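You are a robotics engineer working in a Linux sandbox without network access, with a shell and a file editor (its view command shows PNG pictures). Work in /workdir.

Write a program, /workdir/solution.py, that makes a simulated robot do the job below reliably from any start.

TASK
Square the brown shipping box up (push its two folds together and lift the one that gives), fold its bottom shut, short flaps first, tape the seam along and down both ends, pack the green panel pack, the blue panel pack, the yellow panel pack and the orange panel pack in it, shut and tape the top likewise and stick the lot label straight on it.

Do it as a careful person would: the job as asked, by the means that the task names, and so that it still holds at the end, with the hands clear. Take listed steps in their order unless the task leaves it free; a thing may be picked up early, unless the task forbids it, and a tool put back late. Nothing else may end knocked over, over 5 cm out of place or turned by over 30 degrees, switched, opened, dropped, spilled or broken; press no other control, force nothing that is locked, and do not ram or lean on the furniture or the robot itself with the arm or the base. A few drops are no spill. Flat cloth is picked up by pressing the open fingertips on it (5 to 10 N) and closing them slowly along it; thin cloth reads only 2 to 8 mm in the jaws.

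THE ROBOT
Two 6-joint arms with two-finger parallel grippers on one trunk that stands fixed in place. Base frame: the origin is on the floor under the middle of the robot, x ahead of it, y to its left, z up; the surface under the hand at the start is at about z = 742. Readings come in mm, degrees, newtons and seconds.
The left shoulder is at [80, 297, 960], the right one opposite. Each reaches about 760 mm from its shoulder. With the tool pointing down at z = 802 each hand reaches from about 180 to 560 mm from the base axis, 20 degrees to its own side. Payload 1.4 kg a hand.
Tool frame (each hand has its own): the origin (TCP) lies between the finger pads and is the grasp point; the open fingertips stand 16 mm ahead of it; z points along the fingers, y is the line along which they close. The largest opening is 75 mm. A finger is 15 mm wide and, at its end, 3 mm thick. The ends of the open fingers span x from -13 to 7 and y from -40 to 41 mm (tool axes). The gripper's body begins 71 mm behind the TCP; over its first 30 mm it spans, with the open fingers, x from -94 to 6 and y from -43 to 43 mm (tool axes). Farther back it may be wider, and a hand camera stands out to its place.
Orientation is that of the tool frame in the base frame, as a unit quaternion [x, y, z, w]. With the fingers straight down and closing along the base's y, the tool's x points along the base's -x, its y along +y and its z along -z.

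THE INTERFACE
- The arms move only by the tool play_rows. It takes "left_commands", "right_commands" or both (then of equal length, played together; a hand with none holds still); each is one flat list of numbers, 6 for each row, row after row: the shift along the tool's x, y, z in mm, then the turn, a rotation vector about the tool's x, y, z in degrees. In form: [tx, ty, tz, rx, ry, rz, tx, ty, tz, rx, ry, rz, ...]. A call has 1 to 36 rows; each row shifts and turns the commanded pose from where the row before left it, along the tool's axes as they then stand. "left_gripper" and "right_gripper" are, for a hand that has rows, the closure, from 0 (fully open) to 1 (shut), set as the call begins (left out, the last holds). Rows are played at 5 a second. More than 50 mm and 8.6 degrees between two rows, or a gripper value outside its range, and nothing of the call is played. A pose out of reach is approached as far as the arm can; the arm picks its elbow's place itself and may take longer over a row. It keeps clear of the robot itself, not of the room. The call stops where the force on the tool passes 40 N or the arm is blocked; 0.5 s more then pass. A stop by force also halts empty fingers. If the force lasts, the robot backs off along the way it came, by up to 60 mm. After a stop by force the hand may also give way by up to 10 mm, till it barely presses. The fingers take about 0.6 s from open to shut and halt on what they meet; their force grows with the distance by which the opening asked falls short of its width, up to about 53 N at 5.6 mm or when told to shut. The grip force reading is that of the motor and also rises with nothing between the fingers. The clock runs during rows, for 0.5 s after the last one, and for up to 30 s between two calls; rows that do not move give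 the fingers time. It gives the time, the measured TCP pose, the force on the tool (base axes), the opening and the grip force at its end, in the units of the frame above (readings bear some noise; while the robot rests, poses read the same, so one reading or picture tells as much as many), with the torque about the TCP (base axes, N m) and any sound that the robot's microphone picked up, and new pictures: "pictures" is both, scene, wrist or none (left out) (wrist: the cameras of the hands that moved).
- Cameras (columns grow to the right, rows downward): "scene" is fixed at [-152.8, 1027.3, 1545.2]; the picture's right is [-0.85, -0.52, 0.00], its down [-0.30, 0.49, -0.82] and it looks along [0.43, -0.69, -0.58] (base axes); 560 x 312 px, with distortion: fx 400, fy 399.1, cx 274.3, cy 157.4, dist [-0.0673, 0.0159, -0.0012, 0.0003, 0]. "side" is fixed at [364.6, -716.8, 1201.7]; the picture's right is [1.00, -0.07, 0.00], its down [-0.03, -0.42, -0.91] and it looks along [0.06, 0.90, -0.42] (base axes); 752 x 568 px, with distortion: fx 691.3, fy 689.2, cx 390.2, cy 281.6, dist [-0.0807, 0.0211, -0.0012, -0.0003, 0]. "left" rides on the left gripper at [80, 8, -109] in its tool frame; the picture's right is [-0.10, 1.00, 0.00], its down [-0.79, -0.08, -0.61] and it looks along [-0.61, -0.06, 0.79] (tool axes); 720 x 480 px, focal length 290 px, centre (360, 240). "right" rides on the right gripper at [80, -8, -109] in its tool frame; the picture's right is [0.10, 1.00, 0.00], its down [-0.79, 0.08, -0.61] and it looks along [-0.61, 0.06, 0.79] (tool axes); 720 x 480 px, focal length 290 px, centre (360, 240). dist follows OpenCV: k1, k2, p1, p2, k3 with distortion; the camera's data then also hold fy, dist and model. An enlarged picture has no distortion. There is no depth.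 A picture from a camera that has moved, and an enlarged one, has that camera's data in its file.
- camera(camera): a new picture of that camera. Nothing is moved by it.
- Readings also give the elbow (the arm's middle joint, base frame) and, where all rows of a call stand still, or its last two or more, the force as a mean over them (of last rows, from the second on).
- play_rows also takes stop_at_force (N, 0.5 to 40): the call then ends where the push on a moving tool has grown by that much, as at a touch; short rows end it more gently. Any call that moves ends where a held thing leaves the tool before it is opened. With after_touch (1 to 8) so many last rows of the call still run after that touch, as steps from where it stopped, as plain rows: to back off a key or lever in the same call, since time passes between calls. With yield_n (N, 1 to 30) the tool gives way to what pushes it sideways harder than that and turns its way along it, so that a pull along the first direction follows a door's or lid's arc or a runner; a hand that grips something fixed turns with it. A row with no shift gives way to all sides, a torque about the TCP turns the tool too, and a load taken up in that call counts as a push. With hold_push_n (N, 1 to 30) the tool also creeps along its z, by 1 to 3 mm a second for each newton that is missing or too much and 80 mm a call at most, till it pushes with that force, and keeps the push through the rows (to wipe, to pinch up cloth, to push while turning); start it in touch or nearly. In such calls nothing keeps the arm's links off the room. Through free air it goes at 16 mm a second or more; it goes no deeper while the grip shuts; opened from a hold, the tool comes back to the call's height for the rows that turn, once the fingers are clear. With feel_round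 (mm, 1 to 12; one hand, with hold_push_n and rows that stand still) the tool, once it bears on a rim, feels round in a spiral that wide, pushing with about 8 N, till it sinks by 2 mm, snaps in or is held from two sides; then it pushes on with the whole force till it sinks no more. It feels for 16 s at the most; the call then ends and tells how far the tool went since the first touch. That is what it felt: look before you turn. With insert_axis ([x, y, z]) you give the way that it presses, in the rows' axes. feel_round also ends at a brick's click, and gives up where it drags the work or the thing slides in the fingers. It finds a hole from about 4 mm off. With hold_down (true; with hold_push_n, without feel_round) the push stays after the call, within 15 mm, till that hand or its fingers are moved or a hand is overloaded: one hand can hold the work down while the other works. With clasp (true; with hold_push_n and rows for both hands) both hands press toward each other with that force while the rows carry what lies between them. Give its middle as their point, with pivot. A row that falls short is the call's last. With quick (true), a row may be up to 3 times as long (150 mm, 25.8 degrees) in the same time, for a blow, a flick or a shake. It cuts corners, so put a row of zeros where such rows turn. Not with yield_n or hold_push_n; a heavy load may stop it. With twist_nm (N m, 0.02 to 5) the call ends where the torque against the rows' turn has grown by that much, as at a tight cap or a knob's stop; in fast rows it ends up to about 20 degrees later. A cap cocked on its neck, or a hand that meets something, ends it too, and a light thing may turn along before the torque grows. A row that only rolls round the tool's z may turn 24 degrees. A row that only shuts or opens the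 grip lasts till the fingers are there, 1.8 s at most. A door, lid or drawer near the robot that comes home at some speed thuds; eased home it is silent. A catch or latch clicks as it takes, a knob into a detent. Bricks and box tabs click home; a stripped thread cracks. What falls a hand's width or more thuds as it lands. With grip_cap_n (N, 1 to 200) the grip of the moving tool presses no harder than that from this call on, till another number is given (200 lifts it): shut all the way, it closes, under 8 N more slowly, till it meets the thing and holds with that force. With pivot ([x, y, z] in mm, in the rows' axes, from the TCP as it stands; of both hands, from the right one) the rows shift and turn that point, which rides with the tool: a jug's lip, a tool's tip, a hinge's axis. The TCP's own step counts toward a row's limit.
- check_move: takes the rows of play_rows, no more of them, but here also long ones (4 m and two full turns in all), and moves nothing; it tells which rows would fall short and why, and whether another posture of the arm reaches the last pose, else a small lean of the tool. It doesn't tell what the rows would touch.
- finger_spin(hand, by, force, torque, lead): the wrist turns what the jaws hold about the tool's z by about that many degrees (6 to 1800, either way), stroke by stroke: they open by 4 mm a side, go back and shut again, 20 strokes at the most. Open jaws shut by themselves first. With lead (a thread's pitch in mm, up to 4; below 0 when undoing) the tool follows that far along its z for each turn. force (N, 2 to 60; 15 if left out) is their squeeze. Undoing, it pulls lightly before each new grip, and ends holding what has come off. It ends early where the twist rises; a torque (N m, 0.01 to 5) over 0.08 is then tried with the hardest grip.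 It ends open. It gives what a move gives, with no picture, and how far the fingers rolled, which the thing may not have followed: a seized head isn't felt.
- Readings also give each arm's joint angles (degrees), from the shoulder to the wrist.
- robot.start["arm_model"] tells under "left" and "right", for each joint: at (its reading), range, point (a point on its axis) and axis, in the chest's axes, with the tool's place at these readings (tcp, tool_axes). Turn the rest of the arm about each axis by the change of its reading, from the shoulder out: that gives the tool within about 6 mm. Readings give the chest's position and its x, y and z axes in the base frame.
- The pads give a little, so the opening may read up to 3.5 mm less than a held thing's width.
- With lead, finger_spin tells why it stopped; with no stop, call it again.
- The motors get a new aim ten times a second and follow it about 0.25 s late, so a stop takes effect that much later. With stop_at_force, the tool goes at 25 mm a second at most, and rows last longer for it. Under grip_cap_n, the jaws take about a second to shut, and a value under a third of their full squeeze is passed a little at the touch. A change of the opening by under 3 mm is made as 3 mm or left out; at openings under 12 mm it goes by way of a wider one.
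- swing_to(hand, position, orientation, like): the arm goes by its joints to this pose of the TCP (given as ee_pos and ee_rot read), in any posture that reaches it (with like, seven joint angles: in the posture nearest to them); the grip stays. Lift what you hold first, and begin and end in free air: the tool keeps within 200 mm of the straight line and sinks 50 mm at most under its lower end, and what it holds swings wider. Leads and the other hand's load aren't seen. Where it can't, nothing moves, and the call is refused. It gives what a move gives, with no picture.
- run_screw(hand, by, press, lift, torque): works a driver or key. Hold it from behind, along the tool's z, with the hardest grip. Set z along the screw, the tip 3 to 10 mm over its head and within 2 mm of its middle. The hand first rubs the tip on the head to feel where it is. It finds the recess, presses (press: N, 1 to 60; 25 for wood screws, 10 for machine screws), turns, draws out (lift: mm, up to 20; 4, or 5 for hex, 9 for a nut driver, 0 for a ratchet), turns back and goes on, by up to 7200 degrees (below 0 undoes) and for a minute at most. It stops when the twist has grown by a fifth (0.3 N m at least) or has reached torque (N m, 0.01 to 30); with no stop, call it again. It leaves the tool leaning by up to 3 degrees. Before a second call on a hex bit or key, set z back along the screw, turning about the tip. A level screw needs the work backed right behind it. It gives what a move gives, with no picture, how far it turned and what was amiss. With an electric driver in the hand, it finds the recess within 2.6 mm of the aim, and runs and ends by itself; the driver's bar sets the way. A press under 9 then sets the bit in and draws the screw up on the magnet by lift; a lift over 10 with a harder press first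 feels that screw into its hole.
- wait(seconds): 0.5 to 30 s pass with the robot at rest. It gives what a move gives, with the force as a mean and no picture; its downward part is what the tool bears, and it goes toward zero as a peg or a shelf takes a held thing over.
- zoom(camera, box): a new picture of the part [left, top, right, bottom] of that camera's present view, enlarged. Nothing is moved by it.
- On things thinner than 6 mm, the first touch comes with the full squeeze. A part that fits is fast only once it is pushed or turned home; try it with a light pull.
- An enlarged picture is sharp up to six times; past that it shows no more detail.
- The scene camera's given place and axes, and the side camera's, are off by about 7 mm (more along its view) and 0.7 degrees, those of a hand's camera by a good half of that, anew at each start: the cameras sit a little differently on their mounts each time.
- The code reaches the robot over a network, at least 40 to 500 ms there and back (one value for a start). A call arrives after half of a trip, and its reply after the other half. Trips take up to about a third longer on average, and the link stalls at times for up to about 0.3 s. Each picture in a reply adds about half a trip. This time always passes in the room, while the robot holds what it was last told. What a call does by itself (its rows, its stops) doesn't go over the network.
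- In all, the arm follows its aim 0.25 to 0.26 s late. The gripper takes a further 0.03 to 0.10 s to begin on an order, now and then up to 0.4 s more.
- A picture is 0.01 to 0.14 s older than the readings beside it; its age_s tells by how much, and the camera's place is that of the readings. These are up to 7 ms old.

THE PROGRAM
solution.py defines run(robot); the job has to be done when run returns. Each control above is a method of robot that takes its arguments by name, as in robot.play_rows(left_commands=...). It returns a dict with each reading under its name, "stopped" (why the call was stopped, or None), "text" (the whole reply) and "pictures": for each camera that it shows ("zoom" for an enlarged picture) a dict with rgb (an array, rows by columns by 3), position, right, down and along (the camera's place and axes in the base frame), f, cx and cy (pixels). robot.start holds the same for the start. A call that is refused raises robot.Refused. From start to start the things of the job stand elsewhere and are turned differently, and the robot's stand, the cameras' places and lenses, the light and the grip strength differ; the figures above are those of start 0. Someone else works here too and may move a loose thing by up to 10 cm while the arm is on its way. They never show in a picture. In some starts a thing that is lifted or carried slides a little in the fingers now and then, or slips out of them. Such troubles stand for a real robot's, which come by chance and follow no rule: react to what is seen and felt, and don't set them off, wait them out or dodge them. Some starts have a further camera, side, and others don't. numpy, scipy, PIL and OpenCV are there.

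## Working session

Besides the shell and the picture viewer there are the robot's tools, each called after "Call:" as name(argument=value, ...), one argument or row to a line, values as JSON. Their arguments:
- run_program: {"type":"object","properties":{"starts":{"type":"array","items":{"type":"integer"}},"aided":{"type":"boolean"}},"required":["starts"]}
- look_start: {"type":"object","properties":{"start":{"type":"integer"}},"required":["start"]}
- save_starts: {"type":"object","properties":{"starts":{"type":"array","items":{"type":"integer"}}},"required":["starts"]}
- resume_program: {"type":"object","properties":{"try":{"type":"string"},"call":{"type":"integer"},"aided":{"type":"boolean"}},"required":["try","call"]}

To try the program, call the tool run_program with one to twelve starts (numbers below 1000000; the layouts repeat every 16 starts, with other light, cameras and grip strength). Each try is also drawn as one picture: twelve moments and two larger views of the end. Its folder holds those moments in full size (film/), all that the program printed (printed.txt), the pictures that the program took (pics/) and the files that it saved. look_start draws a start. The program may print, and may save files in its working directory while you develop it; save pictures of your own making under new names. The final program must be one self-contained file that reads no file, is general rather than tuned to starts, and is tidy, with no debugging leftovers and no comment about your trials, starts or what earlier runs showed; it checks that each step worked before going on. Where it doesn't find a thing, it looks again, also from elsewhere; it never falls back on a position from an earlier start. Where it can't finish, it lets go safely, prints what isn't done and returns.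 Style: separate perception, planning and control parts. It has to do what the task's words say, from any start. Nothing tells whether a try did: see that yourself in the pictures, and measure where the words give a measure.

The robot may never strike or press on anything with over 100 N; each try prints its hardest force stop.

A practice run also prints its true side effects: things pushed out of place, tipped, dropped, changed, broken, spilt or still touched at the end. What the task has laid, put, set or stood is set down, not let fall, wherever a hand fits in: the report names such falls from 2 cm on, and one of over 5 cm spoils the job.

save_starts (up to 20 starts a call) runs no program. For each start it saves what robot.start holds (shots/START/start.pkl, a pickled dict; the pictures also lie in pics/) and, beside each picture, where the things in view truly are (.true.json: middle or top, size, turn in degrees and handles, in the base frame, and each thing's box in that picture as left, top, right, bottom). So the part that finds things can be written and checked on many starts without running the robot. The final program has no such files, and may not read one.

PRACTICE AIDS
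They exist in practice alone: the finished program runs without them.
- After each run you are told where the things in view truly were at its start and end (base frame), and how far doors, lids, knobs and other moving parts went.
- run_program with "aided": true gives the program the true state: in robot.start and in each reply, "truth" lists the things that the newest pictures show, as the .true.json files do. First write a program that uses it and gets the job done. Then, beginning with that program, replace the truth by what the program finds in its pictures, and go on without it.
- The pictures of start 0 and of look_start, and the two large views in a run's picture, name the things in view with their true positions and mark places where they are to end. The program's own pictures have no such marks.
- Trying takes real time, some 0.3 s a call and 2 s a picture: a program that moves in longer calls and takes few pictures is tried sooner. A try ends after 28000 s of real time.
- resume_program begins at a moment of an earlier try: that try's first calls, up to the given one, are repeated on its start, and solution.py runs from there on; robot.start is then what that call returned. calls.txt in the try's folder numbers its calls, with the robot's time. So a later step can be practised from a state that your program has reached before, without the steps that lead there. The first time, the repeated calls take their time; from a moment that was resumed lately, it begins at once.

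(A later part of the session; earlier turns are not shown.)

```bash
cd /workdir && cat src/60_clearance.py src/65_planner.py
```

```text
# ======================================================================================
# Planning: clearance and free routes
# ======================================================================================

ROUTE_MARGIN = 22.0


@lru_cache(maxsize=64)
def hand_spheres(opening):
    """The hand as spheres (x, y, z, radius) in the tool frame."""
    layers = ((12, (-9, 3), 4), (2, (-19, -8, 2), 5), (-12, (-31, -15, 0), 7), (-28, (-45, -24, -3), 9),
              (-44, (-60, -42, -23, -5), 11), (-58, (-76, -53, -30, -7), 13))
    fingers = [(x, side * (opening / 2 + .9 * r), z, r) for side in (-1, 1) for z, xs, r in layers for x in xs]
    body = [(x, y, -86, 19) for x in (-78, -55, -33, -10) for y in (-27, 0, 27)] + [(-44, 0, z, 34) for z in (-118, -142, -166)]
    camera = [(x, 0, -114, 10) for x in (10, 26, 42, 58)] + [(82, 0, -112, 22)]
    return np.array(fingers + body + camera, float)


class Body:
    """An arm with its hand, and with what that holds, as spheres."""

    def __init__(self, arm, opening, load=None):
        self.arm = arm
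        self.hand = hand_spheres(opening) if load is None else np.vstack([hand_spheres(opening), load])
        self.radii = np.r_[self.hand[:, 3], [36] * 4, [33] * 7, [45] * 6]

    def centres(self, q):
        tool, points, directions = self.arm.chain(q + self.arm.errors[:6])
        wrist = tool @ (-HAND_OFFSET, 0, -HAND_LENGTH)
        forearm = turn(directions[2], np.degrees(np.arctan2(60, 245))) @ (points[3] - points[2]) * 245 / FOREARM
        return self.arm.errors[6:9] + np.vstack([
            tool @ self.hand[:, :3], wrist + np.outer((50, 72), unit(points[4] - wrist)),
            points[3] + np.outer((-10, 10), directions[3]), points[3] - np.outer(np.linspace(.12, 1, 7), forearm),
            points[1] + np.outer(np.linspace(.25, 1, 6), points[2] - points[1])])

    def spheres(self, q):
        return np.column_stack([self.centres(q), self.radii])


def apart(spheres, others):
    return (cdist(spheres[:, :3], others[:, :3]) - spheres[:, 3:] - others[:, 3]).min()


class Space:
    """What a moving arm has to keep clear of: blocks, and spheres of the other arm."""

    def __init__(self, blocks, spheres=None):
        self.R, self.half = np.array([b.pose.R for b in blocks]), np.array([b.half for b in blocks])[:, None]
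        self.origin = np.array([b.pose.p @ b.pose.R for b in blocks])[:, None]
        self.spheres = spheres

    def gaps(self, spheres):
        """Each sphere's distance to the nearest obstacle."""
        out = np.abs(spheres[:, :3] @ self.R - self.origin) - self.half
        gaps = (np.linalg.norm(np.maximum(out, 0), axis=2) + np.minimum(out.max(2), 0)).min(0)
        if self.spheres is not None:
            gaps = np.minimum(gaps, (cdist(spheres[:, :3], self.spheres[:, :3]) - self.spheres[:, 3]).min(1))
        return gaps - spheres[:, 3]

    def clearance(self, body, q):
        return self.gaps(body.spheres(q)).min()


def find_route(body, space, start, goal):
    """Joint angles to pass, in straight joint moves, so as to get from start to goal untouched."""
    ends = [(s[:, :3], space.gaps(s) - 2) for s in (body.spheres(start), body.spheres(goal))]
    weights = vec(7, 7, 6, 4, 3, 2)       # rough mm per degree

    def free(q):
        spheres = body.spheres(q)
        needs = [gaps + .25 * np.linalg.norm(spheres[:, :3] - centres, axis=1) for centres, gaps in ends]
        return (space.gaps(spheres) >= np.minimum(np.minimum(*needs), ROUTE_MARGIN)).all()

    def passable(a, b):
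        count = int(np.linalg.norm((b - a) * weights) / 14) + 1
        order = np.argsort(np.arange(count) * .618 % 1)[::-1]
        return all(free(a + (b - a) * (k + .5) / count) for k in order)

    def shortened(route):
        if len(route) < 3:
            return route
        skip = next(k for k in range(len(route) - 1, 0, -1) if k == 1 or passable(route[0], route[k]))
        return route[:1] + shortened(route[skip:])

    if passable(start, goal):
        return [goal]
    random = np.random.default_rng(0)
    trees = [[[start]], [[goal]]]
    for attempt in range(2500):
        grown, other = trees[attempt % 2], trees[1 - attempt % 2]
        spread = vec(15, 20, 20, 25, 25, 25) * random.uniform(.2, 1 + attempt / 300)
        aim = np.clip(start + (goal - start) * random.random() + spread * random.normal(size=6), *(JOINT_RANGE + (4, -4)).T)
        branch = min(grown, key=lambda b: np.linalg.norm((b[-1] - aim) * weights))
        new = branch[-1] + (aim - branch[-1]) * min(1, random.uniform(40, 200) / np.linalg.norm((aim - branch[-1]) * weights))
        if not (free(new) and passable(branch[-1], new)):
            continue
        grown.append(branch + [new])
        for meeting in (other[0], min(other, key=lambda b: np.linalg.norm((b[-1] - new) * weights))):
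            if passable(new, meeting[-1]):
                route = grown[-1] + meeting[::-1]
                return shortened(route[::-1] if attempt % 2 else route)[1:]
    raise Setback('no free way for the %s arm' % body.arm.hand)


# ======================================================================================
# Planning: choosing places, grips and attitudes
# ======================================================================================

AMPLE = 20.0        # a rating, in mm to spare, that needs no bettering
HOVER, GUN_LIFT = 75.0, 145.0
PACK_OPENING, GUN_OPENING = 66.0, 60.0
HANDLING = {'tape gun': (GUN_OPENING, 200), **dict.fromkeys(PACK_COLOURS, (PACK_OPENING, 12))}     # opening and grip force


class Motion:
    """One hand's waypoints, with its opening and what it holds."""

    def __init__(self, hand, steps, opening=0, load=None):
        self.hand, self.steps, self.opening, self.load = hand, [as_step(step) for step in steps], opening, load


def best(options, rating, enough=AMPLE):
    """The first option that rates well enough, else the best, and its rating; `rating(option, floor)` may give up at the floor."""
    choice, top = None, -np.inf
    for option in options:
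        score = rating(option, top)
        if score > top:
            choice, top = option, score
        if top >= enough:
            break
    return choice, top


def need(choice, score, what, least=-3):
    if score < least:
        raise Setback('there is no room or reach to ' + what)
    return choice


def facing_robot(x, y):
    """The box's pose at a place, turned so that both hands can clasp its ends."""
    return flat_pose((x, y, MAT_Z), -90 + y / 7)


def footprint(pose, size, centre=(0, 0, 0)):
    """Low spheres that cover a rectangle on the table."""
    xs, ys = (np.linspace(-1, 1, int(length / 28) + 1) * (length / 2 - 16) for length in size[:2])
    return np.array([(*(pose @ (centre[0] + x, centre[1] + y, 0))[:2], TABLE_Z + 30, 24) for x in xs for y in ys])


class Planner:
    """Chooses among the ways to do a piece of work by their reach and clearance."""

    def __init__(self, arms, scene):
        self.arms, self.scene = arms, scene

    def space(self, *without, spheres=None):
        return Space(self.scene.blocks(*without), spheres)

    def spheres(self, motion, step):
        arm = self.arms[motion.hand]
        return Body(arm, motion.opening, motion.load and motion.load.spheres).spheres(arm.angles_for(step.pose)[0])

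    def swept(self, motions):
        return np.vstack([self.spheres(motion, step) for motion in motions for step in motion.steps])

    def rate(self, motion, floor=-np.inf, space=None, touched=None):
        """What a motion has to spare in reach and clearance; near the fingertips it may come close to what it touches."""
        score = AMPLE
        for step in motion.steps:
            score = min(score, 3 * self.arms[motion.hand].angles_for(step.pose, step.forces(motion.load))[1])
            if score <= floor:
                return score
        for step, surface in zip(motion.steps, touched or itertools.repeat(None)) if space else ():
            spheres = self.spheres(motion, step)
            gaps = space.gaps(spheres)
            if surface:
                from_tip = np.linalg.norm(spheres[:, :3] - step.pose @ step.at, axis=1)
                gaps = np.minimum(gaps, surface.gaps(spheres) + np.maximum(0, 25 - .3 * from_tip))
            score = min(score, gaps.min())
            if score <= floor:
                break
        return score

    def choose(self, motions, space, touched=None):
        return best(motions, partial(self.rate, space=space, touched=touched))

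    def over_table(self, *without):
        """The obstacles for a hand that works right down at the table top."""
        return Space(self.scene.blocks(*without)[1:])

    def in_the_way(self, spheres):
        low = spheres[spheres[:, 2] - spheres[:, 3] < GUN_Z + 45]
        return [name for name in MOVABLE
                if name in self.scene and self.scene[name].pose and Space(self.scene[name].blocks()).gaps(low).min() < 5]

    # ---- looking

    def viewpoint(self, hand, point, bearing, space, distance=340, steepness=48):
        """A tool pose whose camera sees a point in the free part of its picture, looking about along this bearing."""
        def pose(turned, tilted, nearer, roll):
            ray = level(bearing + turned) * cosd(steepness + tilted) - EZ * sind(steepness + tilted)
            R = axes(ray, level(bearing + turned + 90)) @ turn(EZ, roll) @ turn(EX, -20)
            return Pose(point - ray * distance * (1 - nearer / 100), R) @ self.arms[hand].mount().inv()
        changes = sorted(itertools.product((0, 20, -20, 40, -40, 65, -65), (0, -10, 10, -20), (0, 15), (0, 30, -30, 60, -60)),
                         key=lambda change: np.abs(change) @ (1, 2, 1.5, .6))
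        motion = need(*self.choose((Motion(hand, [pose(*change)], WIDEST) for change in changes), space), 'look at the work', 5)
        return motion.steps[0].pose

    # ---- the box

    def roll(self, tube, spot, hand, space, first=0):
        pitches = (112, 118, 106, 124, 100, 130, 94)
        return self.choose((Motion(hand, rolling_path(tube, spot, hand, pitch)[first:], WIDEST) for pitch in pitches), space)

    def flip(self, box, spot, hand, space):
        options = itertools.product((150, 130, 175, 110), (180, 200, 160, 220, 140), (92, 105, 118, 80))
        return self.choose((Motion(hand, flipping_path(box, spot, hand, *option)) for option in options), space)

    def align(self, tube, goal, hand, space):
        return self.choose((Motion(hand, aligning_path(tube, goal, hand, pitch), WIDEST) for pitch in (140, 125, 155, 170)), space)

    def spin(self, box, goal, hand, space, ends=False):
        way = np.sign(wrap(goal.yaw - box.yaw))
        stations = [box.blend(at_height(goal, box.p[2]), part) for part in (0, 0, 0, .25, .5, .75, 1, 1, 1)]
        presses = [(0, 22), (0, 0)] + [(1, 0)] * 5 + [(0, 0), (0, 22)]
        normal = unit(wall_push(stations[4], hand, way, ends, DOWN, 1).push)
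        motions = (Motion(hand, [wall_push(at, hand, way, ends, R, *press) for at, press in zip(stations, presses)])
                   for R in attitudes(normal, (45, 30, 10), (0, 25, -25, 45, -45)))
        return self.choose(motions, space, [Space(standing_box(box.p[2], 90, 90).blocks(at)) for at in stations])

    def both(self, way, start, goal, *without, **options):
        """Both hands' motions in moving the box, and their joint rating."""
        motions, scores = zip(*(way(start, goal, hand, self.space('box', *without), **options) for hand in HANDS))
        return list(motions), min(scores)

    def work_at(self, spot):
        """The main motions of all the work on the standing box at this spot."""
        motions = self.both(self.flip, spot, spot, *MOVABLE)[0] + self.both(self.roll, spot, spot, *MOVABLE, first=8)[0]
        for rim in (UPTURNED_RIM, UPRIGHT_RIM):
            box, turned = at_height(spot, rim), flat_pose(at_height(spot, rim).p, TAPING_YAW)
            motions += [Motion(hand, [short_flap(box, hand, -30, 55), short_flap(box, hand, 160, 45, 4.5), long_flap(box, hand, -10, 0, 95),
                                      long_flap(box, hand, -10), long_flap(box, hand, 20, 9), long_flap(box, hand, 90, 7)]) for hand in HANDS]
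            steps = [stroke[-1] for stroke in taping_strokes(turned, WORK_GRIP).values()]
            motions.append(Motion('right', steps, 22, Load(self.scene['tape gun'], WORK_GRIP)))
        load = Load(pack('blue'), Pose((-4, 0, -4), DOWN))
        slots = [(x, y, MAT_Z + 7 + 40 * layer) for x, y, layer in PACK_SLOTS]
        return motions + [self.packing(box, HANDS[k // 2], load, slot)[0] for k, slot in enumerate(slots)]

    def work_spot(self):
        """Where the box is to stand for all the work on it, and the room that this work takes, as spheres."""
        space, plans = self.space('box', *MOVABLE), []
        for x, y in itertools.product((395, 380, 410, 425), (-20, 0, -40, 20, -55)):
            spot = facing_robot(x, y)
            motions = self.work_at(spot)
            room = np.vstack([self.swept(motions), (x, y, TABLE_Z + 30, np.hypot(HALF_LENGTH, HALF_WIDTH) + 15)])
            score = min(self.scene.inset([spot.p]) - 80, *(self.rate(motion, space=space) for motion in motions))
            plans.append((score - 1.5 * len(self.in_the_way(room)), spot, room))
        score, spot, room = max(plans, key=lambda plan: plan[0])
        return need(spot, score, 'work on the box', -15), room

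    def squaring(self, flat, goal, shift, spot, floor=-np.inf):
        """The rating of squaring the box up after drawing it to a goal, and the room that this takes."""
        tube, strokes = goal @ Pose(EX * shift), squaring_strokes(goal, shift)
        motions = [Motion(hand, path[::-8], HOOK_OPENING * (hand == 'right')) for stroke in strokes.values() for hand, path in stroke.items()]
        motions += [Motion(hand, [fold_pinch(goal, 2, 0, 12)[hand], fold_pinch(goal, 30, 16)[hand]]) for hand in HANDS]
        motions += [Motion(hand, dragging_path(flat, goal, hand)[3:6:2]) for hand in HANDS if goal is not flat]
        space = self.over_table('box', *MOVABLE)
        lying = footprint(goal, *sleeve().bulk[0])
        score = min(self.scene.inset(lying) + 25, AMPLE if goal is flat else space.gaps(lying).min() + 15)
        for motion in motions:
            score = min(score, self.rate(motion, floor, space)) if score > floor else score
        if score <= floor:
            return score, None
        rolls, rolling = self.both(self.roll, tube, spot, *MOVABLE)
        room = [self.swept(motions + rolls), footprint(tube, *sleeve(90).bulk[0])]
        if goal is not flat:
            passed = np.vstack([footprint(flat.blend(goal, part), *sleeve().bulk[0]) for part in (.35, .7, 1)])
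            room.append(passed[Space(sleeve().blocks(flat.moved(EZ * 22))).gaps(passed) > -20])
        return min(score, rolling), np.vstack(room)

    def squaring_plan(self, flat, spot, may_drag):
        """Where to draw the flat box, how far to shift it as it opens, and the room needed."""
        options = [(flat, shift) for shift in (0, 30, 60, 90, 120)]
        for x, y, shift in itertools.product((420, 445, 400), (0, -30, 30, -60, -90), (0, 50, 100)) if may_drag else ():
            options.append((facing_robot(x, y) @ Pose(-EX * shift), shift))

        def cost(goal, shift):
            return abs(shift) / 60 + (0 if goal is flat else 3 + flat.gap(goal)[0] / 60)

        def rating(option, floor):
            score, room = self.squaring(flat, *option, spot, floor + cost(*option)) if 12 - cost(*option) > floor else (floor, None)
            return floor if room is None else min(score, 12) - cost(*option) - 3 * len(self.in_the_way(room))
        (goal, shift), _ = best(sorted(options, key=lambda option: cost(*option)), rating)
        return goal, shift, self.squaring(flat, goal, shift, spot)[1]

    def rolling_start(self, tube, spot):
        """Where to shove the lying sleeve so that it can be stood up from there."""
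        def rating(goal, floor):
            lying = footprint(goal, *sleeve(90).bulk[0])
            score = min(self.both(self.roll, goal, spot, *MOVABLE)[1], self.over_table('box', *MOVABLE).gaps(lying).min() + 15, 10)
            cost = tube.gap(goal)[0] / 25
            return min(score, self.both(self.align, tube, goal, *MOVABLE)[1]) - cost if score - cost > floor else floor
        return best((facing_robot(x, y) for x in (425, 400, 450) for y in range(30, -121, -30)), rating)[0]

    def steadying(self, box, load):
        """Where the left fingertips hold the box down beside the seam while the gun passes."""
        strokes = taping_strokes(box, load.grip)
        passing = Motion('right', strokes['over'][-1:] + strokes['along'][:-1] + strokes['down'][1::5] + strokes['down'][2:3] + strokes['cut'][-1:], 22, load)
        spots = [box @ (x, 58, 1.5) for x in (-40, 0, 40)]
        motions = (Motion('left', [touch(spot, -EZ, R, 0, 22), touch(spot, -EZ, R), touch(spot, -EZ, R, 14)])
                   for spot in spots for R in attitudes(-box.R[:, 1]) + attitudes(box.R[:, 0]))
        top = Space(standing_box(box.p[2], 90, 90).blocks(box))
        return self.choose(motions, self.space('box', spheres=self.swept([passing])), [top] * 3)

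    # ---- loose things

    def gripping(self, thing, pose, hand, grip, floor=-np.inf):
        """The rating of a grip on a thing that lies at this pose."""
        tool, lift = pose @ grip, GUN_LIFT if grip is WORK_GRIP else 55
        return self.rate(Motion(hand, [tool, tool.moved(EZ * lift)], HANDLING[thing.name][0]), floor, self.over_table(thing.name))

    def carry_grip(self, gun, *places):
        """The most upright grip that takes the gun from where it lies to these places."""
        def rating(grip, floor):
            return min(self.gripping(gun, pose, 'right', grip, floor) for pose in (gun.pose, *places))
        return need(*best(CARRY_GRIPS, rating, 10), 'grip the tape gun', -8)

    def pack_grip(self, thing, hand, tilts):
        return best(pack_grips(thing, hand, tilts), lambda grip, floor: self.gripping(thing, thing.pose, hand, grip)
                    - 12 * np.linalg.norm(grip.R[:2, 2]))

    def packing(self, box, hand, load, slot):
        for apex in (215, 320, 600):
            motion, score = self.choose((Motion(hand, packing_path(box, hand, load, slot, tilt, apex), 46, load) for tilt in (15, 22, 30, 38)), None)
            if score > 3:
                break
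        return motion, score

    def parking(self, thing, hand, grips, room, bearings):
        """The nearest place outside the room where a thing can lie, turned from the arm's line by one of these bearings."""
        for other in (self.scene[name] for name in MOVABLE if name in self.scene and name != thing.name):
            if other.pose:
                room = np.vstack([room, placed_spheres(other.pose, np.column_stack([cuboid((24, 56, 0)), [30] * 8]))])
        room = room[room[:, 2] - room[:, 3] < GUN_Z + 50]
        space, poses = Space(self.scene.blocks(thing.name)[1:], room), []
        for x, y, bearing in itertools.product(range(180, 620, 20), range(140, 760, 20), bearings):
            place = vec(x, y * SIDE[hand], thing.z)
            poses.append(flat_pose(place, heading(outward(hand, place)) + bearing))

        def rating(pose, floor):
            spheres = placed_spheres(pose, thing.spheres)
            score = self.scene.inset(spheres) - 10
            score = min(score, space.gaps(spheres).min()) if score > floor else score
            for grip in grips:
                score = min(score, self.gripping(thing, pose, hand, grip, floor)) if score > floor else score
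            return score
        poses.sort(key=lambda pose: vec(1, .5) @ thing.source.gap(pose))
        return need(*best(poses, rating), 'put the %s aside' % title(thing.name), 0)

    # ---- the label

    def label_place(self, box, grip):
        """Where on the box's top, lengthwise beside the seam, and at what pitch the left hand can lay the label."""
        top, others = Space(self.scene['box'].blocks()), self.space('box')

        def rating(option, floor):
            over, *_, laid = label_lowering(*option)
            ways = [laid @ flat_pose((0, 0, 0), yaw) @ grip for yaw in (-6, 6)] + [over @ grip]
            return self.rate(Motion('left', ways), floor, others, [top] * 3)
        return best(itertools.product([box @ flat_pose((0, y, 3), yaw) for y in (37, -37) for yaw in (-90, 90)], (24, 30, 36, 42)), rating, 11)

    def label_pinch(self, label, box):
        """The bearing, the way round and the tilt with which the left hand pinches the label's free end."""
        space, feeder = self.space('lot label'), Space(label.blocks()[:1])

        def rating(option, floor):
            path = peeling_path(label.pose, label_grip(*option))
            score = self.rate(Motion('left', path, LABEL_OPENING), floor, space, [feeder] * len(path))
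            return min(score, self.label_place(box, label_grip(*option[:2]))[1]) if score > floor else score
        options = itertools.product((0, 15, -15, 30, -30, 45, -45), (-1, 1), (18, 24, 30, 36))
        return best(sorted(options, key=lambda option: abs(option[0]) + 8 * option[1] + 2 * option[2]), rating, 11)

    def dabbing(self, place, left_arm):
        """The right hand's attitude for pressing the label on while the left hand still holds it."""
        top, space = Space(self.scene['box'].blocks()), self.space('box', spheres=left_arm)
        return best(attitudes(-place.R[:, 1], (20, 35, 50)), lambda R, floor: self.rate(Motion('right', label_dab(place, R, 25)[:3]), floor, space, [top] * 3))
```

```bash
cd /workdir && cat src/55_strokes.py src/20_arm.py
```

```text
# ======================================================================================
# Planning: where the fingers go for each piece of work
# ======================================================================================

FINGERTIP, TIP_FRONT, TIP_MIDDLE, TIP_BACK = vec(0, 0, 16), vec(5, 0, 16), vec(-3, 0, 16), vec(-8, 0, 16)
TAPING_YAW = -48.0
CLASP_FORCE = 6.0
HOOK_OPENING, LABEL_OPENING, FLAP_OPENING = 32.0, 34.0, {'left': 30.0, 'right': 0.0}
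WORK_GRIP = Pose((45, 0, 0), turn(EZ, 180) @ DOWN)      # the tool in the gun's frame
CARRY_GRIPS = [Pose((15, 0, 0), turn(EY, -tilt) @ DOWN) for tilt in (0, 12, 25)]
TAB_DEPTH = 45.0
PACK_SLOTS = ((-3, 30, 0), (-3, -30, 0), (-16, 30, 1), (-16, -30, 1))       # x, y and layer in the box


class Step:
    """A true tool pose, with the force that a point of the tool is to exert there."""

    def __init__(self, pose, push=(0, 0, 0), at=FINGERTIP):
        self.pose, self.push, self.at = pose, np.array(push, float), np.array(at, float)

    def blend(self, other, part):
        at = other.at if not self.push.any() else self.at if not other.push.any() else self.at + (other.at - self.at) * part
        return Step(self.pose.blend(other.pose, part), self.push + (other.push - self.push) * part, at)

    def moved(self, shift):
        return Step(self.pose.moved(shift), self.push, self.at)

    def forces(self, load=None):
        """The outside forces on the tool, each as (point in the tool frame, force)."""
        return [(self.at, -self.push)] * bool(self.push.any()) + ([(load.centre, -EZ * load.thing.weight)] if load else [])


def as_step(goal):
    return goal if isinstance(goal, Step) else Step(goal)


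class Load:
    """A thing in a hand; `grip` is the tool's pose in the thing's frame."""

    def __init__(self, thing, grip):
        self.thing, self.grip = thing, grip
        self.centre, self.spheres = grip.inv() @ thing.centre, placed_spheres(grip.inv(), thing.spheres)


def lean(toward, angle, x):
    """The tool pointing down, its tip leaning by this angle toward a level direction."""
    return axes(-EZ * cosd(angle) + unit(toward) * sind(angle), x)


def tip_step(frame, point, R, at=FINGERTIP, push=(0, 0, 0)):
    """A point of the tool at a place, with an attitude and a push, all given in a thing's frame."""
    return Step(frame @ Pose(np.asarray(point, float) - R @ at, R), frame.R @ push, at)


def touch(point, normal, R, force=0, away=0, drag=(0, 0, 0)):
    """The shut fingertips pressing on a surface along its inward normal, or standing off from it."""
    lead = (cuboid((16, 5, 0)) @ (normal @ R)).max()
    return tip_step(Pose(), point - normal * (away + lead), R, TIP_MIDDLE, normal * force + drag)


def attitudes(toward, leans=(50, 35, 20), sways=(0, 20, -20, 35, -35, 50, -50)):
    """Attitudes of a tool that points down and leans toward a level direction."""
    return [axes(-EZ + toward * np.tan(np.radians(a)) + np.cross(EZ, toward) * np.tan(np.radians(b)), turn(EZ, spin) @ -toward)
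            for a in leans for b in sways for spin in (0, 45, -45, 90, -90, 135, -135, 180)]


def flat_press(flat, hand, force=0, away=0, drag=(0, 0, 0)):
    """A fingertip on top of the flat box, steep enough to take it along."""
    point = flat @ ((-50, -25, 9) if hand == 'left' else (170, -25, 11))
    return touch(point, -EZ, lean(outward(hand, point), 12, -outward(hand, point)), force, away, drag)


def dragging_path(flat, goal, hand, force=8):
    """One hand's part in drawing the flat box over the table."""
    way = flat_press(goal, hand).pose.p - flat_press(flat, hand).pose.p
    drag = way / (np.linalg.norm(way) + 10) * force * .45
    return ([flat_press(flat, hand, 0, 40), flat_press(flat, hand), flat_press(flat, hand, force)]
            + [flat_press(flat.blend(goal, part), hand, force, 0, drag) for part in (0, .5, 1)]
            + [flat_press(goal, hand, force), flat_press(goal, hand), flat_press(goal, hand, 0, 40)])


def fold_stop(flat, force=0, away=0, height=1.5, slant=30, down=0):
    """The left fingertip behind the left fold."""
    return tip_step(flat, (-LONG_WALL / 2 - 3 - away, 0, height), lean(EX, slant, -EY), TIP_MIDDLE, (force, 0, -down))


def fold_lift(flat, angle, push=(0, 0, 0), radius=SHORT_WALL + 3):
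    """The right fingertip at the right fold, whose end wall is raised by this angle."""
    point = (LONG_WALL / 2 + radius * cosd(angle), 0, BOARD + radius * sind(angle))
    return tip_step(flat, point, lean(-EX, 20 + min(angle, 90) / 4.5, -EY), TIP_MIDDLE, push)


def fold_pinch(flat, angle, force, away=0):
    """Both fingertips pushing the folds toward each other."""
    return {'left': fold_stop(flat, force, away, down=1), 'right': fold_lift(flat, angle, -EX * force, SHORT_WALL + 3 + away)}


def fold_hook(flat, angle, push=(0, 0, 0), away=0):
    """The right fingers astride the right fold: one fingertip on the upper wall, the other finger round the fold."""
    slant = 25 + min(angle, 90) / 9
    depth = HOOK_OPENING * sind(slant)
    x = LONG_WALL / 2 + SHORT_WALL * cosd(angle) + 2 - (depth - 4) * np.tan(np.radians(min(slant, 90 - angle)))
    point = vec(x - HOOK_OPENING / 2 * cosd(slant) + away, 0, 2 * BOARD + SHORT_WALL * sind(angle) - depth / 2)
    return tip_step(flat, point, lean(-EX, slant, -EY), TIP_MIDDLE, push)


def fold_raising(flat, angle, right=fold_hook, extra=0):
    """Both hands squeezing the sleeve along its diagonal, so that it opens to this angle without tipping."""
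    part, push = np.clip((angle - 30) / 40, 0, 1), turn(EY, -angle) @ (-6.5, 0, 3)
    return {'left': fold_stop(flat, extra - 1 - push[0], 3 * part, 1.5 + 6 * part, 30 + 15 * part), 'right': right(flat, angle, push)}


def together(stations):
    return {hand: [station[hand] for station in stations] for hand in HANDS}


def squaring_strokes(flat, shift, start=15):
    """Both hands' ways that raise the parted right fold, shift the sleeve and bend it past square."""
    shifted, halfway = flat @ Pose(EX * shift), max(start, 80)
    slant = np.interp(start, (30, 70), (30, 45))
    return {
        'ready': {'left': [fold_stop(flat, 0, 12, z, slant) for z in (30, 2)],
                  'right': [fold_hook(flat, start, away=10).moved(EZ * z) for z in (30, 1)]},
        'hook': {'left': [fold_stop(flat, 2, 0, 2, slant, 1)], 'right': [fold_hook(flat, start, -2 * EX)]},
        'raise': together([fold_raising(flat, a) for a in np.linspace(min(start + 8, halfway), halfway, 11)]),
        'shift': together([fold_raising(at, halfway, extra=2.5 * (shift > 0)) for at in (flat, shifted)]),
        'pass': {'left': [fold_raising(shifted, min(a, 95))['left'] for a in range(90, 106, 5)],
                 'right': [fold_raising(shifted, a)['right'] for a in range(90, 106, 5)] + [fold_hook(shifted, 108, (-.5, 0, -9))]},
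        'leave': {'left': [fold_stop(shifted, 0, 25, 15, 45), fold_stop(shifted, 0, 130, 130, 45)]},
        'bend': {'right': [fold_hook(shifted, a, (0, 0, -8)) for a in range(111, 136, 4)] + [fold_hook(shifted, 137, (-1, 0, -12))]},
        'ease': {'right': [fold_hook(shifted, a, away=(135 - a) / 6).moved(EZ * (135 - a) / 6) for a in range(135, 89, -5)]
                          + [fold_hook(shifted, 90, away=15).moved(EZ * 40)]}}


def pitched(angle):
    """The direction across a box that lies this far from straight up, toward its far side."""
    return EY * sind(angle) + EZ * cosd(angle)


def end_clasp(frame, hand, pitch, slant, force=0, away=0):
    """Both open fingertips on an end wall; the frame lies midway between the end walls."""
    inward = SIDE[hand] * EX
    R = axes(inward * cosd(slant) + pitched(pitch) * sind(slant), pitched(pitch))
    return tip_step(frame, -inward * (HALF_LENGTH + away), R, TIP_BACK, inward * force)


def end_pin(frame, hand, pitch, spin, force=0, away=0):
    """The shut fingertips on an end wall, nearly square to it, so that they hold it by friction."""
    inward = SIDE[hand] * EX
    R = axes(inward * cosd(15) + pitched(pitch) * sind(15), pitched(spin))
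    return touch(frame @ (-inward * HALF_LENGTH), frame.R @ inward, frame.R @ R, force, away)


def clasped(at, stations, force=CLASP_FORCE):
    """A hand's way in to an end wall, pressing on it through the stations, and out again."""
    first, last = stations[0], stations[-1]
    return ([at(*first, 0, 20).moved(EZ * 15), at(*first, 0, 4), at(*first, force / 3, 0)] + [at(*station, force, 0) for station in stations]
            + [at(*last, force / 3, 0), at(*last, 0, 4), at(*last, 0, 20).moved(EZ * 15)])


def rolling_path(tube, spot, hand, pitch):
    """One hand's part in tipping the lying sleeve away from the robot, onto its top flaps at the work spot."""
    def at(angle, lift, force, away):
        middle = at_height(tube.blend(spot, angle / 90), MAT_Z + (HALF_SLEEVE - 1) * sind(angle) + HALF_WIDTH * cosd(angle) + lift)
        return end_clasp(middle @ Pose(26 * pitched(angle - 38)), hand, pitch + angle, 14, force, away)
    return clasped(at, [(0, 0)] + [(angle, 15) for angle in range(0, 91, 15)] + [(90, 5), (90, 1)])


def flipping_path(box, spot, hand, first_pitch, last_pitch, spin):
    """One hand's part in turning the upturned box over about its long axis, onto the work spot."""
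    def at(angle, z, force, away):
        pitch = first_pitch + (last_pitch - first_pitch) * angle / 180
        return end_pin(at_height(box.blend(spot, angle / 180), MAT_Z + z), hand, pitch, spin + .97 * angle, force, away)
    return clasped(at, [(0, 95), (0, 118)] + [(angle, 152) for angle in range(24, 145, 24)] + [(180, 110), (180, 92), (180, 85)], 11)


def aligning_path(tube, goal, hand, pitch):
    """One hand's part in shoving and turning the lying sleeve by its end walls."""
    def at(part, force, away):
        return end_clasp(at_height(tube.blend(goal, part), MAT_Z + 95), hand, pitch, 35, force, away)
    return clasped(at, [(0,), (.5,), (1,)], 3)


def short_flap(box, hand, angle, radius=45, force=0, tilt=None, aside=0):
    """A fingertip on the short flap at its own end of the box, which is folded in by this angle."""
    inward = SIDE[hand] * EX
    normal = inward * cosd(angle) - EZ * sind(angle)
    tilt = np.interp(angle, (0, 90, 130, 165), (55, 35, 22, 10)) if tilt is None else tilt
    point = -inward * SHORT_HINGE + (0, aside, -4) + radius * (EZ * cosd(angle) + inward * sind(angle)) - 2 * normal
    return tip_step(box, point, lean(inward, tilt, -inward), TIP_FRONT, force * normal)


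def long_flap(box, hand, angle, force=0, radius=None, aside=9):
    """The right fingertips on the near long flap or one left finger pad on the far one, which is folded in by this angle."""
    along, inward, opening = SIDE[hand] * EX, -SIDE[hand] * EY, FLAP_OPENING[hand]
    normal = inward * cosd(angle) - EZ * sind(angle)
    radius = radius or np.interp(angle, (40, 90), (67, 61) if opening else (54, 48))
    tilt = np.interp(radius, (67, 90), (42, 58)) if opening else 62
    point = -inward * LONG_HINGE - along * aside + radius * (EZ * cosd(angle) + inward * sind(angle)) - normal * 3
    return tip_step(box, point, lean(along, tilt, -along), TIP_FRONT + EY * (opening / 2 or -3), force * normal)


def wall_push(box, hand, way, ends, R, force=0, away=0):
    """A fingertip beside a corner, on an end wall or a long wall, where it turns the box this way round."""
    side = SIDE[hand]
    point, normal = ((-HALF_LENGTH, -55 * way, 0), EX) if ends else ((-80, HALF_WIDTH * way, 0), -way * EY)
    return touch(box @ (side * vec(*point) - EZ * 25), box.R @ normal * side, R, force, away)


def seam_hold(box, height=0, force=0):
    """The left fingertips astride the seam, holding both long flaps down."""
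    return tip_step(box, (-60, 0, 2 + height), lean(EX, 30, -EX), FINGERTIP, -EZ * force)


def roller_step(box, grip, x, z, swing, push=(0, 0, 0)):
    """The gun nose down over the seam with its roller's axis here, the nose swung ahead by this angle."""
    nose, back = -EZ * cosd(swing) - EX * sind(swing), EX * cosd(swing) - EZ * sind(swing)
    return tip_step(box, (x, 0, z), axes(np.cross(nose, back), nose) @ grip.R, grip.inv() @ GUN_ROLLER, push)


def taping_strokes(box, grip):
    """The gun's way up the right end wall, along the seam, down the left end wall, through the cut and off."""
    at = partial(roller_step, box, grip)
    wall, right, left, down = HALF_LENGTH + 12, (-5.5, 0, 0), (5.5, 0, 0), (0, 0, -6.5)
    return {
        'ready': [at(wall + 25, -TAB_DEPTH, 10)],
        'up': [at(wall, -TAB_DEPTH, 10)] + [at(wall, -TAB_DEPTH, 10, right)] * 3 + [at(wall, -12, 10, right), at(wall, -12, 10)],
        'over': [at(wall + 1, 10, 10), at(118, 17, 10), at(102, 14, 10)] + [at(102, 14, 10, down)] * 3 + [at(45, 14, 5, down)],
        'along': [at(0, 14, -5, down), at(-30, 14, -12, down), at(-60, 14, -20, down), at(-101, 14, -38, down), at(-101, 14, -38)],
        'down': [at(-118, 16, -44), at(-wall - 3, 6, -48), at(-wall, -12, -48)] + [at(-wall, -12, -48, left)] * 3
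                + [at(-wall, -TAB_DEPTH, -48, left)] * 2,
        'cut': [at(-wall, -TAB_DEPTH, -36, (4, 0, 0))] * 2 + [at(-wall, -TAB_DEPTH, -36), at(-wall - 25, 5 - TAB_DEPTH, -36)],
        'off': [at(-wall - 25, 50, -36)]}


def pack_grips(thing, hand, tilts=(0,)):
    """Ways to hold a pack across its width, as tool poses in its frame; a tilt stretches the arm's reach."""
    out = outward(hand, thing.pose.p) @ thing.pose.R
    return [Pose((way * 4, 0, -4), axes(np.clip(out * np.tan(np.radians(tilt)), (-1, -.2, 0), (1, .2, 0)) - EZ, way * EX))
            for tilt in tilts for way in (1, -1)]


def packing_path(box, hand, load, slot, tilt, apex):
    """The tool's way in between the upright flaps and down till the pack stands in its slot, leaning to an apex over the box's middle."""
    def holding(R, x, y, z):
        corners = (load.grip.inv() @ cuboid(*load.thing.bulk[0])) @ (box.R @ R).T
        return at_height(Pose(box @ (x, y, 0) - corners.mean(0), box.R @ R), z - corners[:, 2].min())
    (x, y, floor), inward, rim = slot, SIDE[hand] * EX, box.p[2]
    entering, upright = lean(inward + EY * .6, tilt, -inward), axes((x, y, -apex), -inward)
    return [holding(entering, x / 2, y * .7, rim + FLAP + 8), holding(Pose(R=upright).blend(Pose(R=entering), .25).R, x, y * .9, rim - 20),
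            holding(upright, x, y, max(rim - 55, floor + 10)), holding(upright, x, y, floor + 8), holding(upright, x, y, floor - 3)]


def label_grip(bearing, way, tilt=0):
    """The tool in the label's frame, pinching its free end from this bearing."""
    toward = level(90 - bearing)
    z = toward * cosd(tilt) - EZ * sind(tilt)
    return Pose(LABEL_PINCH - EX * .4 * bearing - z * 8, axes(z, way * np.cross(EZ, toward)))


def backed(tool, distance, up=0):
    """A tool pose drawn back on the level."""
    return tool.moved(EZ * up - unit(tool.R[:, 2] * (1, 1, 0)) * distance)


def peeling_path(label, grip):
    """The tool's way to the label's free end, and off the feeder with it."""
    pinch = label @ grip
    return [backed(pinch, 30), pinch] + [pinch.moved(label.R @ way) for way in ((0, -15, 20), (0, -25, 45), (0, -25, 75))]


def label_lowering(place, pitch):
    """The pitched label's poses as its far edge comes down on its place and its pinched end follows on an arc."""
    edge, reach = LABEL_SIZE[1] / 2, LABEL_SIZE[1] / 2 - LABEL_PINCH[1]
    return [place @ Pose((0, edge - reach * cosd(angle), reach * sind(angle) + above), turn(EX, -pitch)) @ Pose(-LABEL_PINCH)
            for angle, above in [(pitch + 5, 15)] + [(angle, 0) for angle in np.linspace(pitch + 5, 3.5, 4)]]


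def label_dab(place, R, y):
    """The right fingertips pressing once on the label's middle line."""
    return [touch(place @ (0, y, 0), -EZ, R, *press) for press in ((0, 20), (0, 0), (7, 0), (7, 0), (0, 0), (0, 12))]


# ======================================================================================
# Arm kinematics
# ======================================================================================

JOINT_RANGE = np.array([[-148, 173], [-88, 118], [2, 166], [-88, 88], [2, 178], [-118, 118]], float)
JOINT_FLEX = vec(0, .05, .03, .4, .6, .2)       # degrees per N m
JOINT_GIVE = vec(.716, .716, .716, 5.73, 5.73, 5.73)       # degrees per N m by which a motor trails its command
JOINT_PLAY = vec(0, 0, 0, .1, .1, .06)          # degrees, taken up by gravity
UPPER_ARM, FOREARM, WRIST_LINK, HAND_LENGTH, HAND_OFFSET = 264.0, np.hypot(60, 245), 74.1, 166.25, 44.0
WIDEST = 75.0
CAMERA_MOUNT = {
    'left': Pose((81.2, 9.15, -110.05), axes((-.6092, -.059, .7908), (-.0967, .9953, 0))),
    'right': Pose((80.1, -7.85, -109.2), axes((-.6091, .0602, .7908), (.098, .9952, 0)))}


def outward(hand, point):
    """The level direction from a hand's shoulder to a point."""
    return unit((point - vec(60, 300 * SIDE[hand], 0)) * (1, 1, 0))


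class Arm:
    """One arm: its nominal kinematics, and how far the real one departs from its readings."""

    def __init__(self, hand):
        self.hand, s = hand, SIDE[hand]
        self.side = s
        self.points = np.array([[60, 300 * s, 919.1], [80, 300 * s, 960], [80, 300 * s, 1224], [20, 300 * s, 1469],
                                [-19.5, 300 * s, 1543.1], [20, 264.8 * s, 1543.1]])
        self.axes = np.array([[0, 0, -s], [0, 1, 0], [0, 1, 0], [0, 1, 0], [-s, 0, 0], [0, 1, 0]], float)
        self.zero_tool = Pose((64, 133.8 * s, 1543.1), axes((0, -s, 0), EX))
        self.errors = np.zeros(15)      # joint offsets (6), base shift (3), camera shift (3), camera turn (3)
        self.grey = vec(55, 55, 55)     # how its camera shows its own grey gripper

    def chain(self, q):
        """Nominal tool pose, and a point on and the direction of each joint's axis."""
        R, t, points, directions = np.eye(3), np.zeros(3), [], []
        for point, axis, angle in zip(self.points, self.axes, q):
            points.append(R @ point + t)
            directions.append(R @ axis)
            R = R @ from_rotvec(axis * angle)
            t = points[-1] - R @ point
        return Pose(t, R) @ self.zero_tool, np.array(points), np.array(directions)

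    def forward(self, q):
        return self.chain(q)[0]

    def inverse(self, pose):
        """Nominal joint angles (elbow up) and the arm's spare length; below 0 is out of reach."""
        s = self.side
        wrist = pose.p - HAND_OFFSET * pose.R[:, 0] - HAND_LENGTH * pose.R[:, 2] - vec(60, 300 * s, 960)
        azimuth = heading(wrist)
        x, _, z = (turn(EZ, -azimuth) @ pose.R).T
        pitch = np.degrees(np.arctan2(z[0], z[2]))
        pitch += 360 * (pitch < -70)
        out = np.hypot(wrist[0], wrist[1]) - 20 - WRIST_LINK * sind(pitch)
        up = wrist[2] - WRIST_LINK * cosd(pitch)
        span = np.hypot(out, up)
        bend = np.arccos(np.clip((span ** 2 - UPPER_ARM ** 2 - FOREARM ** 2) / (2 * UPPER_ARM * FOREARM), -1, 1))
        shoulder = np.degrees(np.arctan2(out, up) - np.arctan2(FOREARM * np.sin(bend), UPPER_ARM + FOREARM * np.cos(bend)))
        elbow = np.degrees(bend + np.arctan2(60, 245))
        x0 = vec(cosd(pitch), 0, -sind(pitch))
        q = vec(-s * azimuth, shoulder, elbow, pitch - shoulder - elbow, np.degrees(np.arccos(np.clip(-s * z[1], -1, 1))),
                -s * np.degrees(np.arctan2(np.cross(x0, x) @ z, x0 @ x)))
        return q, UPPER_ARM + FOREARM - span

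    def bend(self, q):
        """True minus read joint angles: offsets, and flex and play under the arm's own weight."""
        tool, points, directions = self.chain(q)
        wrist = tool @ (-HAND_OFFSET, 0, -HAND_LENGTH)
        centres = np.array([points[0], (points[1] + points[2]) / 2, (points[2] + points[3]) / 2, (points[3] + wrist) / 2,
                            wrist, tool @ (-36, 0, -91)])
        weights = vec(0, 12.2, 8.3, 4.5, 3.4, 4.9)
        lever = np.cumsum((weights[:, None] * centres)[::-1], 0)[::-1] - np.cumsum(weights[::-1])[::-1, None] * points
        torque = (lever[:, 0] * directions[:, 1] - lever[:, 1] * directions[:, 0]) / 1000
        return self.errors[:6] + JOINT_FLEX * torque + JOINT_PLAY * np.tanh(torque / .03)

    def torques(self, q, forces):
        """Joint torques from outside forces, each given as (point in the tool frame, force)."""
        tool, points, directions = self.chain(q)
        return sum(((np.cross(tool @ at - points, force) * directions).sum(1) / 1000 for at, force in forces), np.zeros(6))

    def correction(self, q, torques=0):
        """The motion that takes anything read on the hand at these angles to its true place."""
        return self.forward(q + self.bend(q) + JOINT_FLEX * torques).moved(self.errors[6:9]) @ self.forward(q).inv()

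    def mount(self):
        nominal = CAMERA_MOUNT[self.hand]
        return Pose(nominal.p + self.errors[9:12], from_rotvec(self.errors[12:15]) @ nominal.R)

    def angles_for(self, pose, forces=()):
        """The angles to ask for so that the tool truly has this pose under these forces, and their margin to the limits."""
        true, spare = self.inverse(pose.moved(-self.errors[6:9]))
        q = true - self.bend(true)
        if forces:
            q = q - (JOINT_FLEX + JOINT_GIVE) * self.torques(true, forces)
        return q, min((q - JOINT_RANGE[:, 0]).min(), (JOINT_RANGE[:, 1] - q).min(), spare / 2)

    def pose_at(self, q, forces=()):
        """Where the tool truly comes to rest when these angles are asked for."""
        true = q
        for _ in range(3):
            true = q + self.bend(true) + (JOINT_FLEX + JOINT_GIVE) * self.torques(true, forces)
        return self.forward(true).moved(self.errors[6:9])
```

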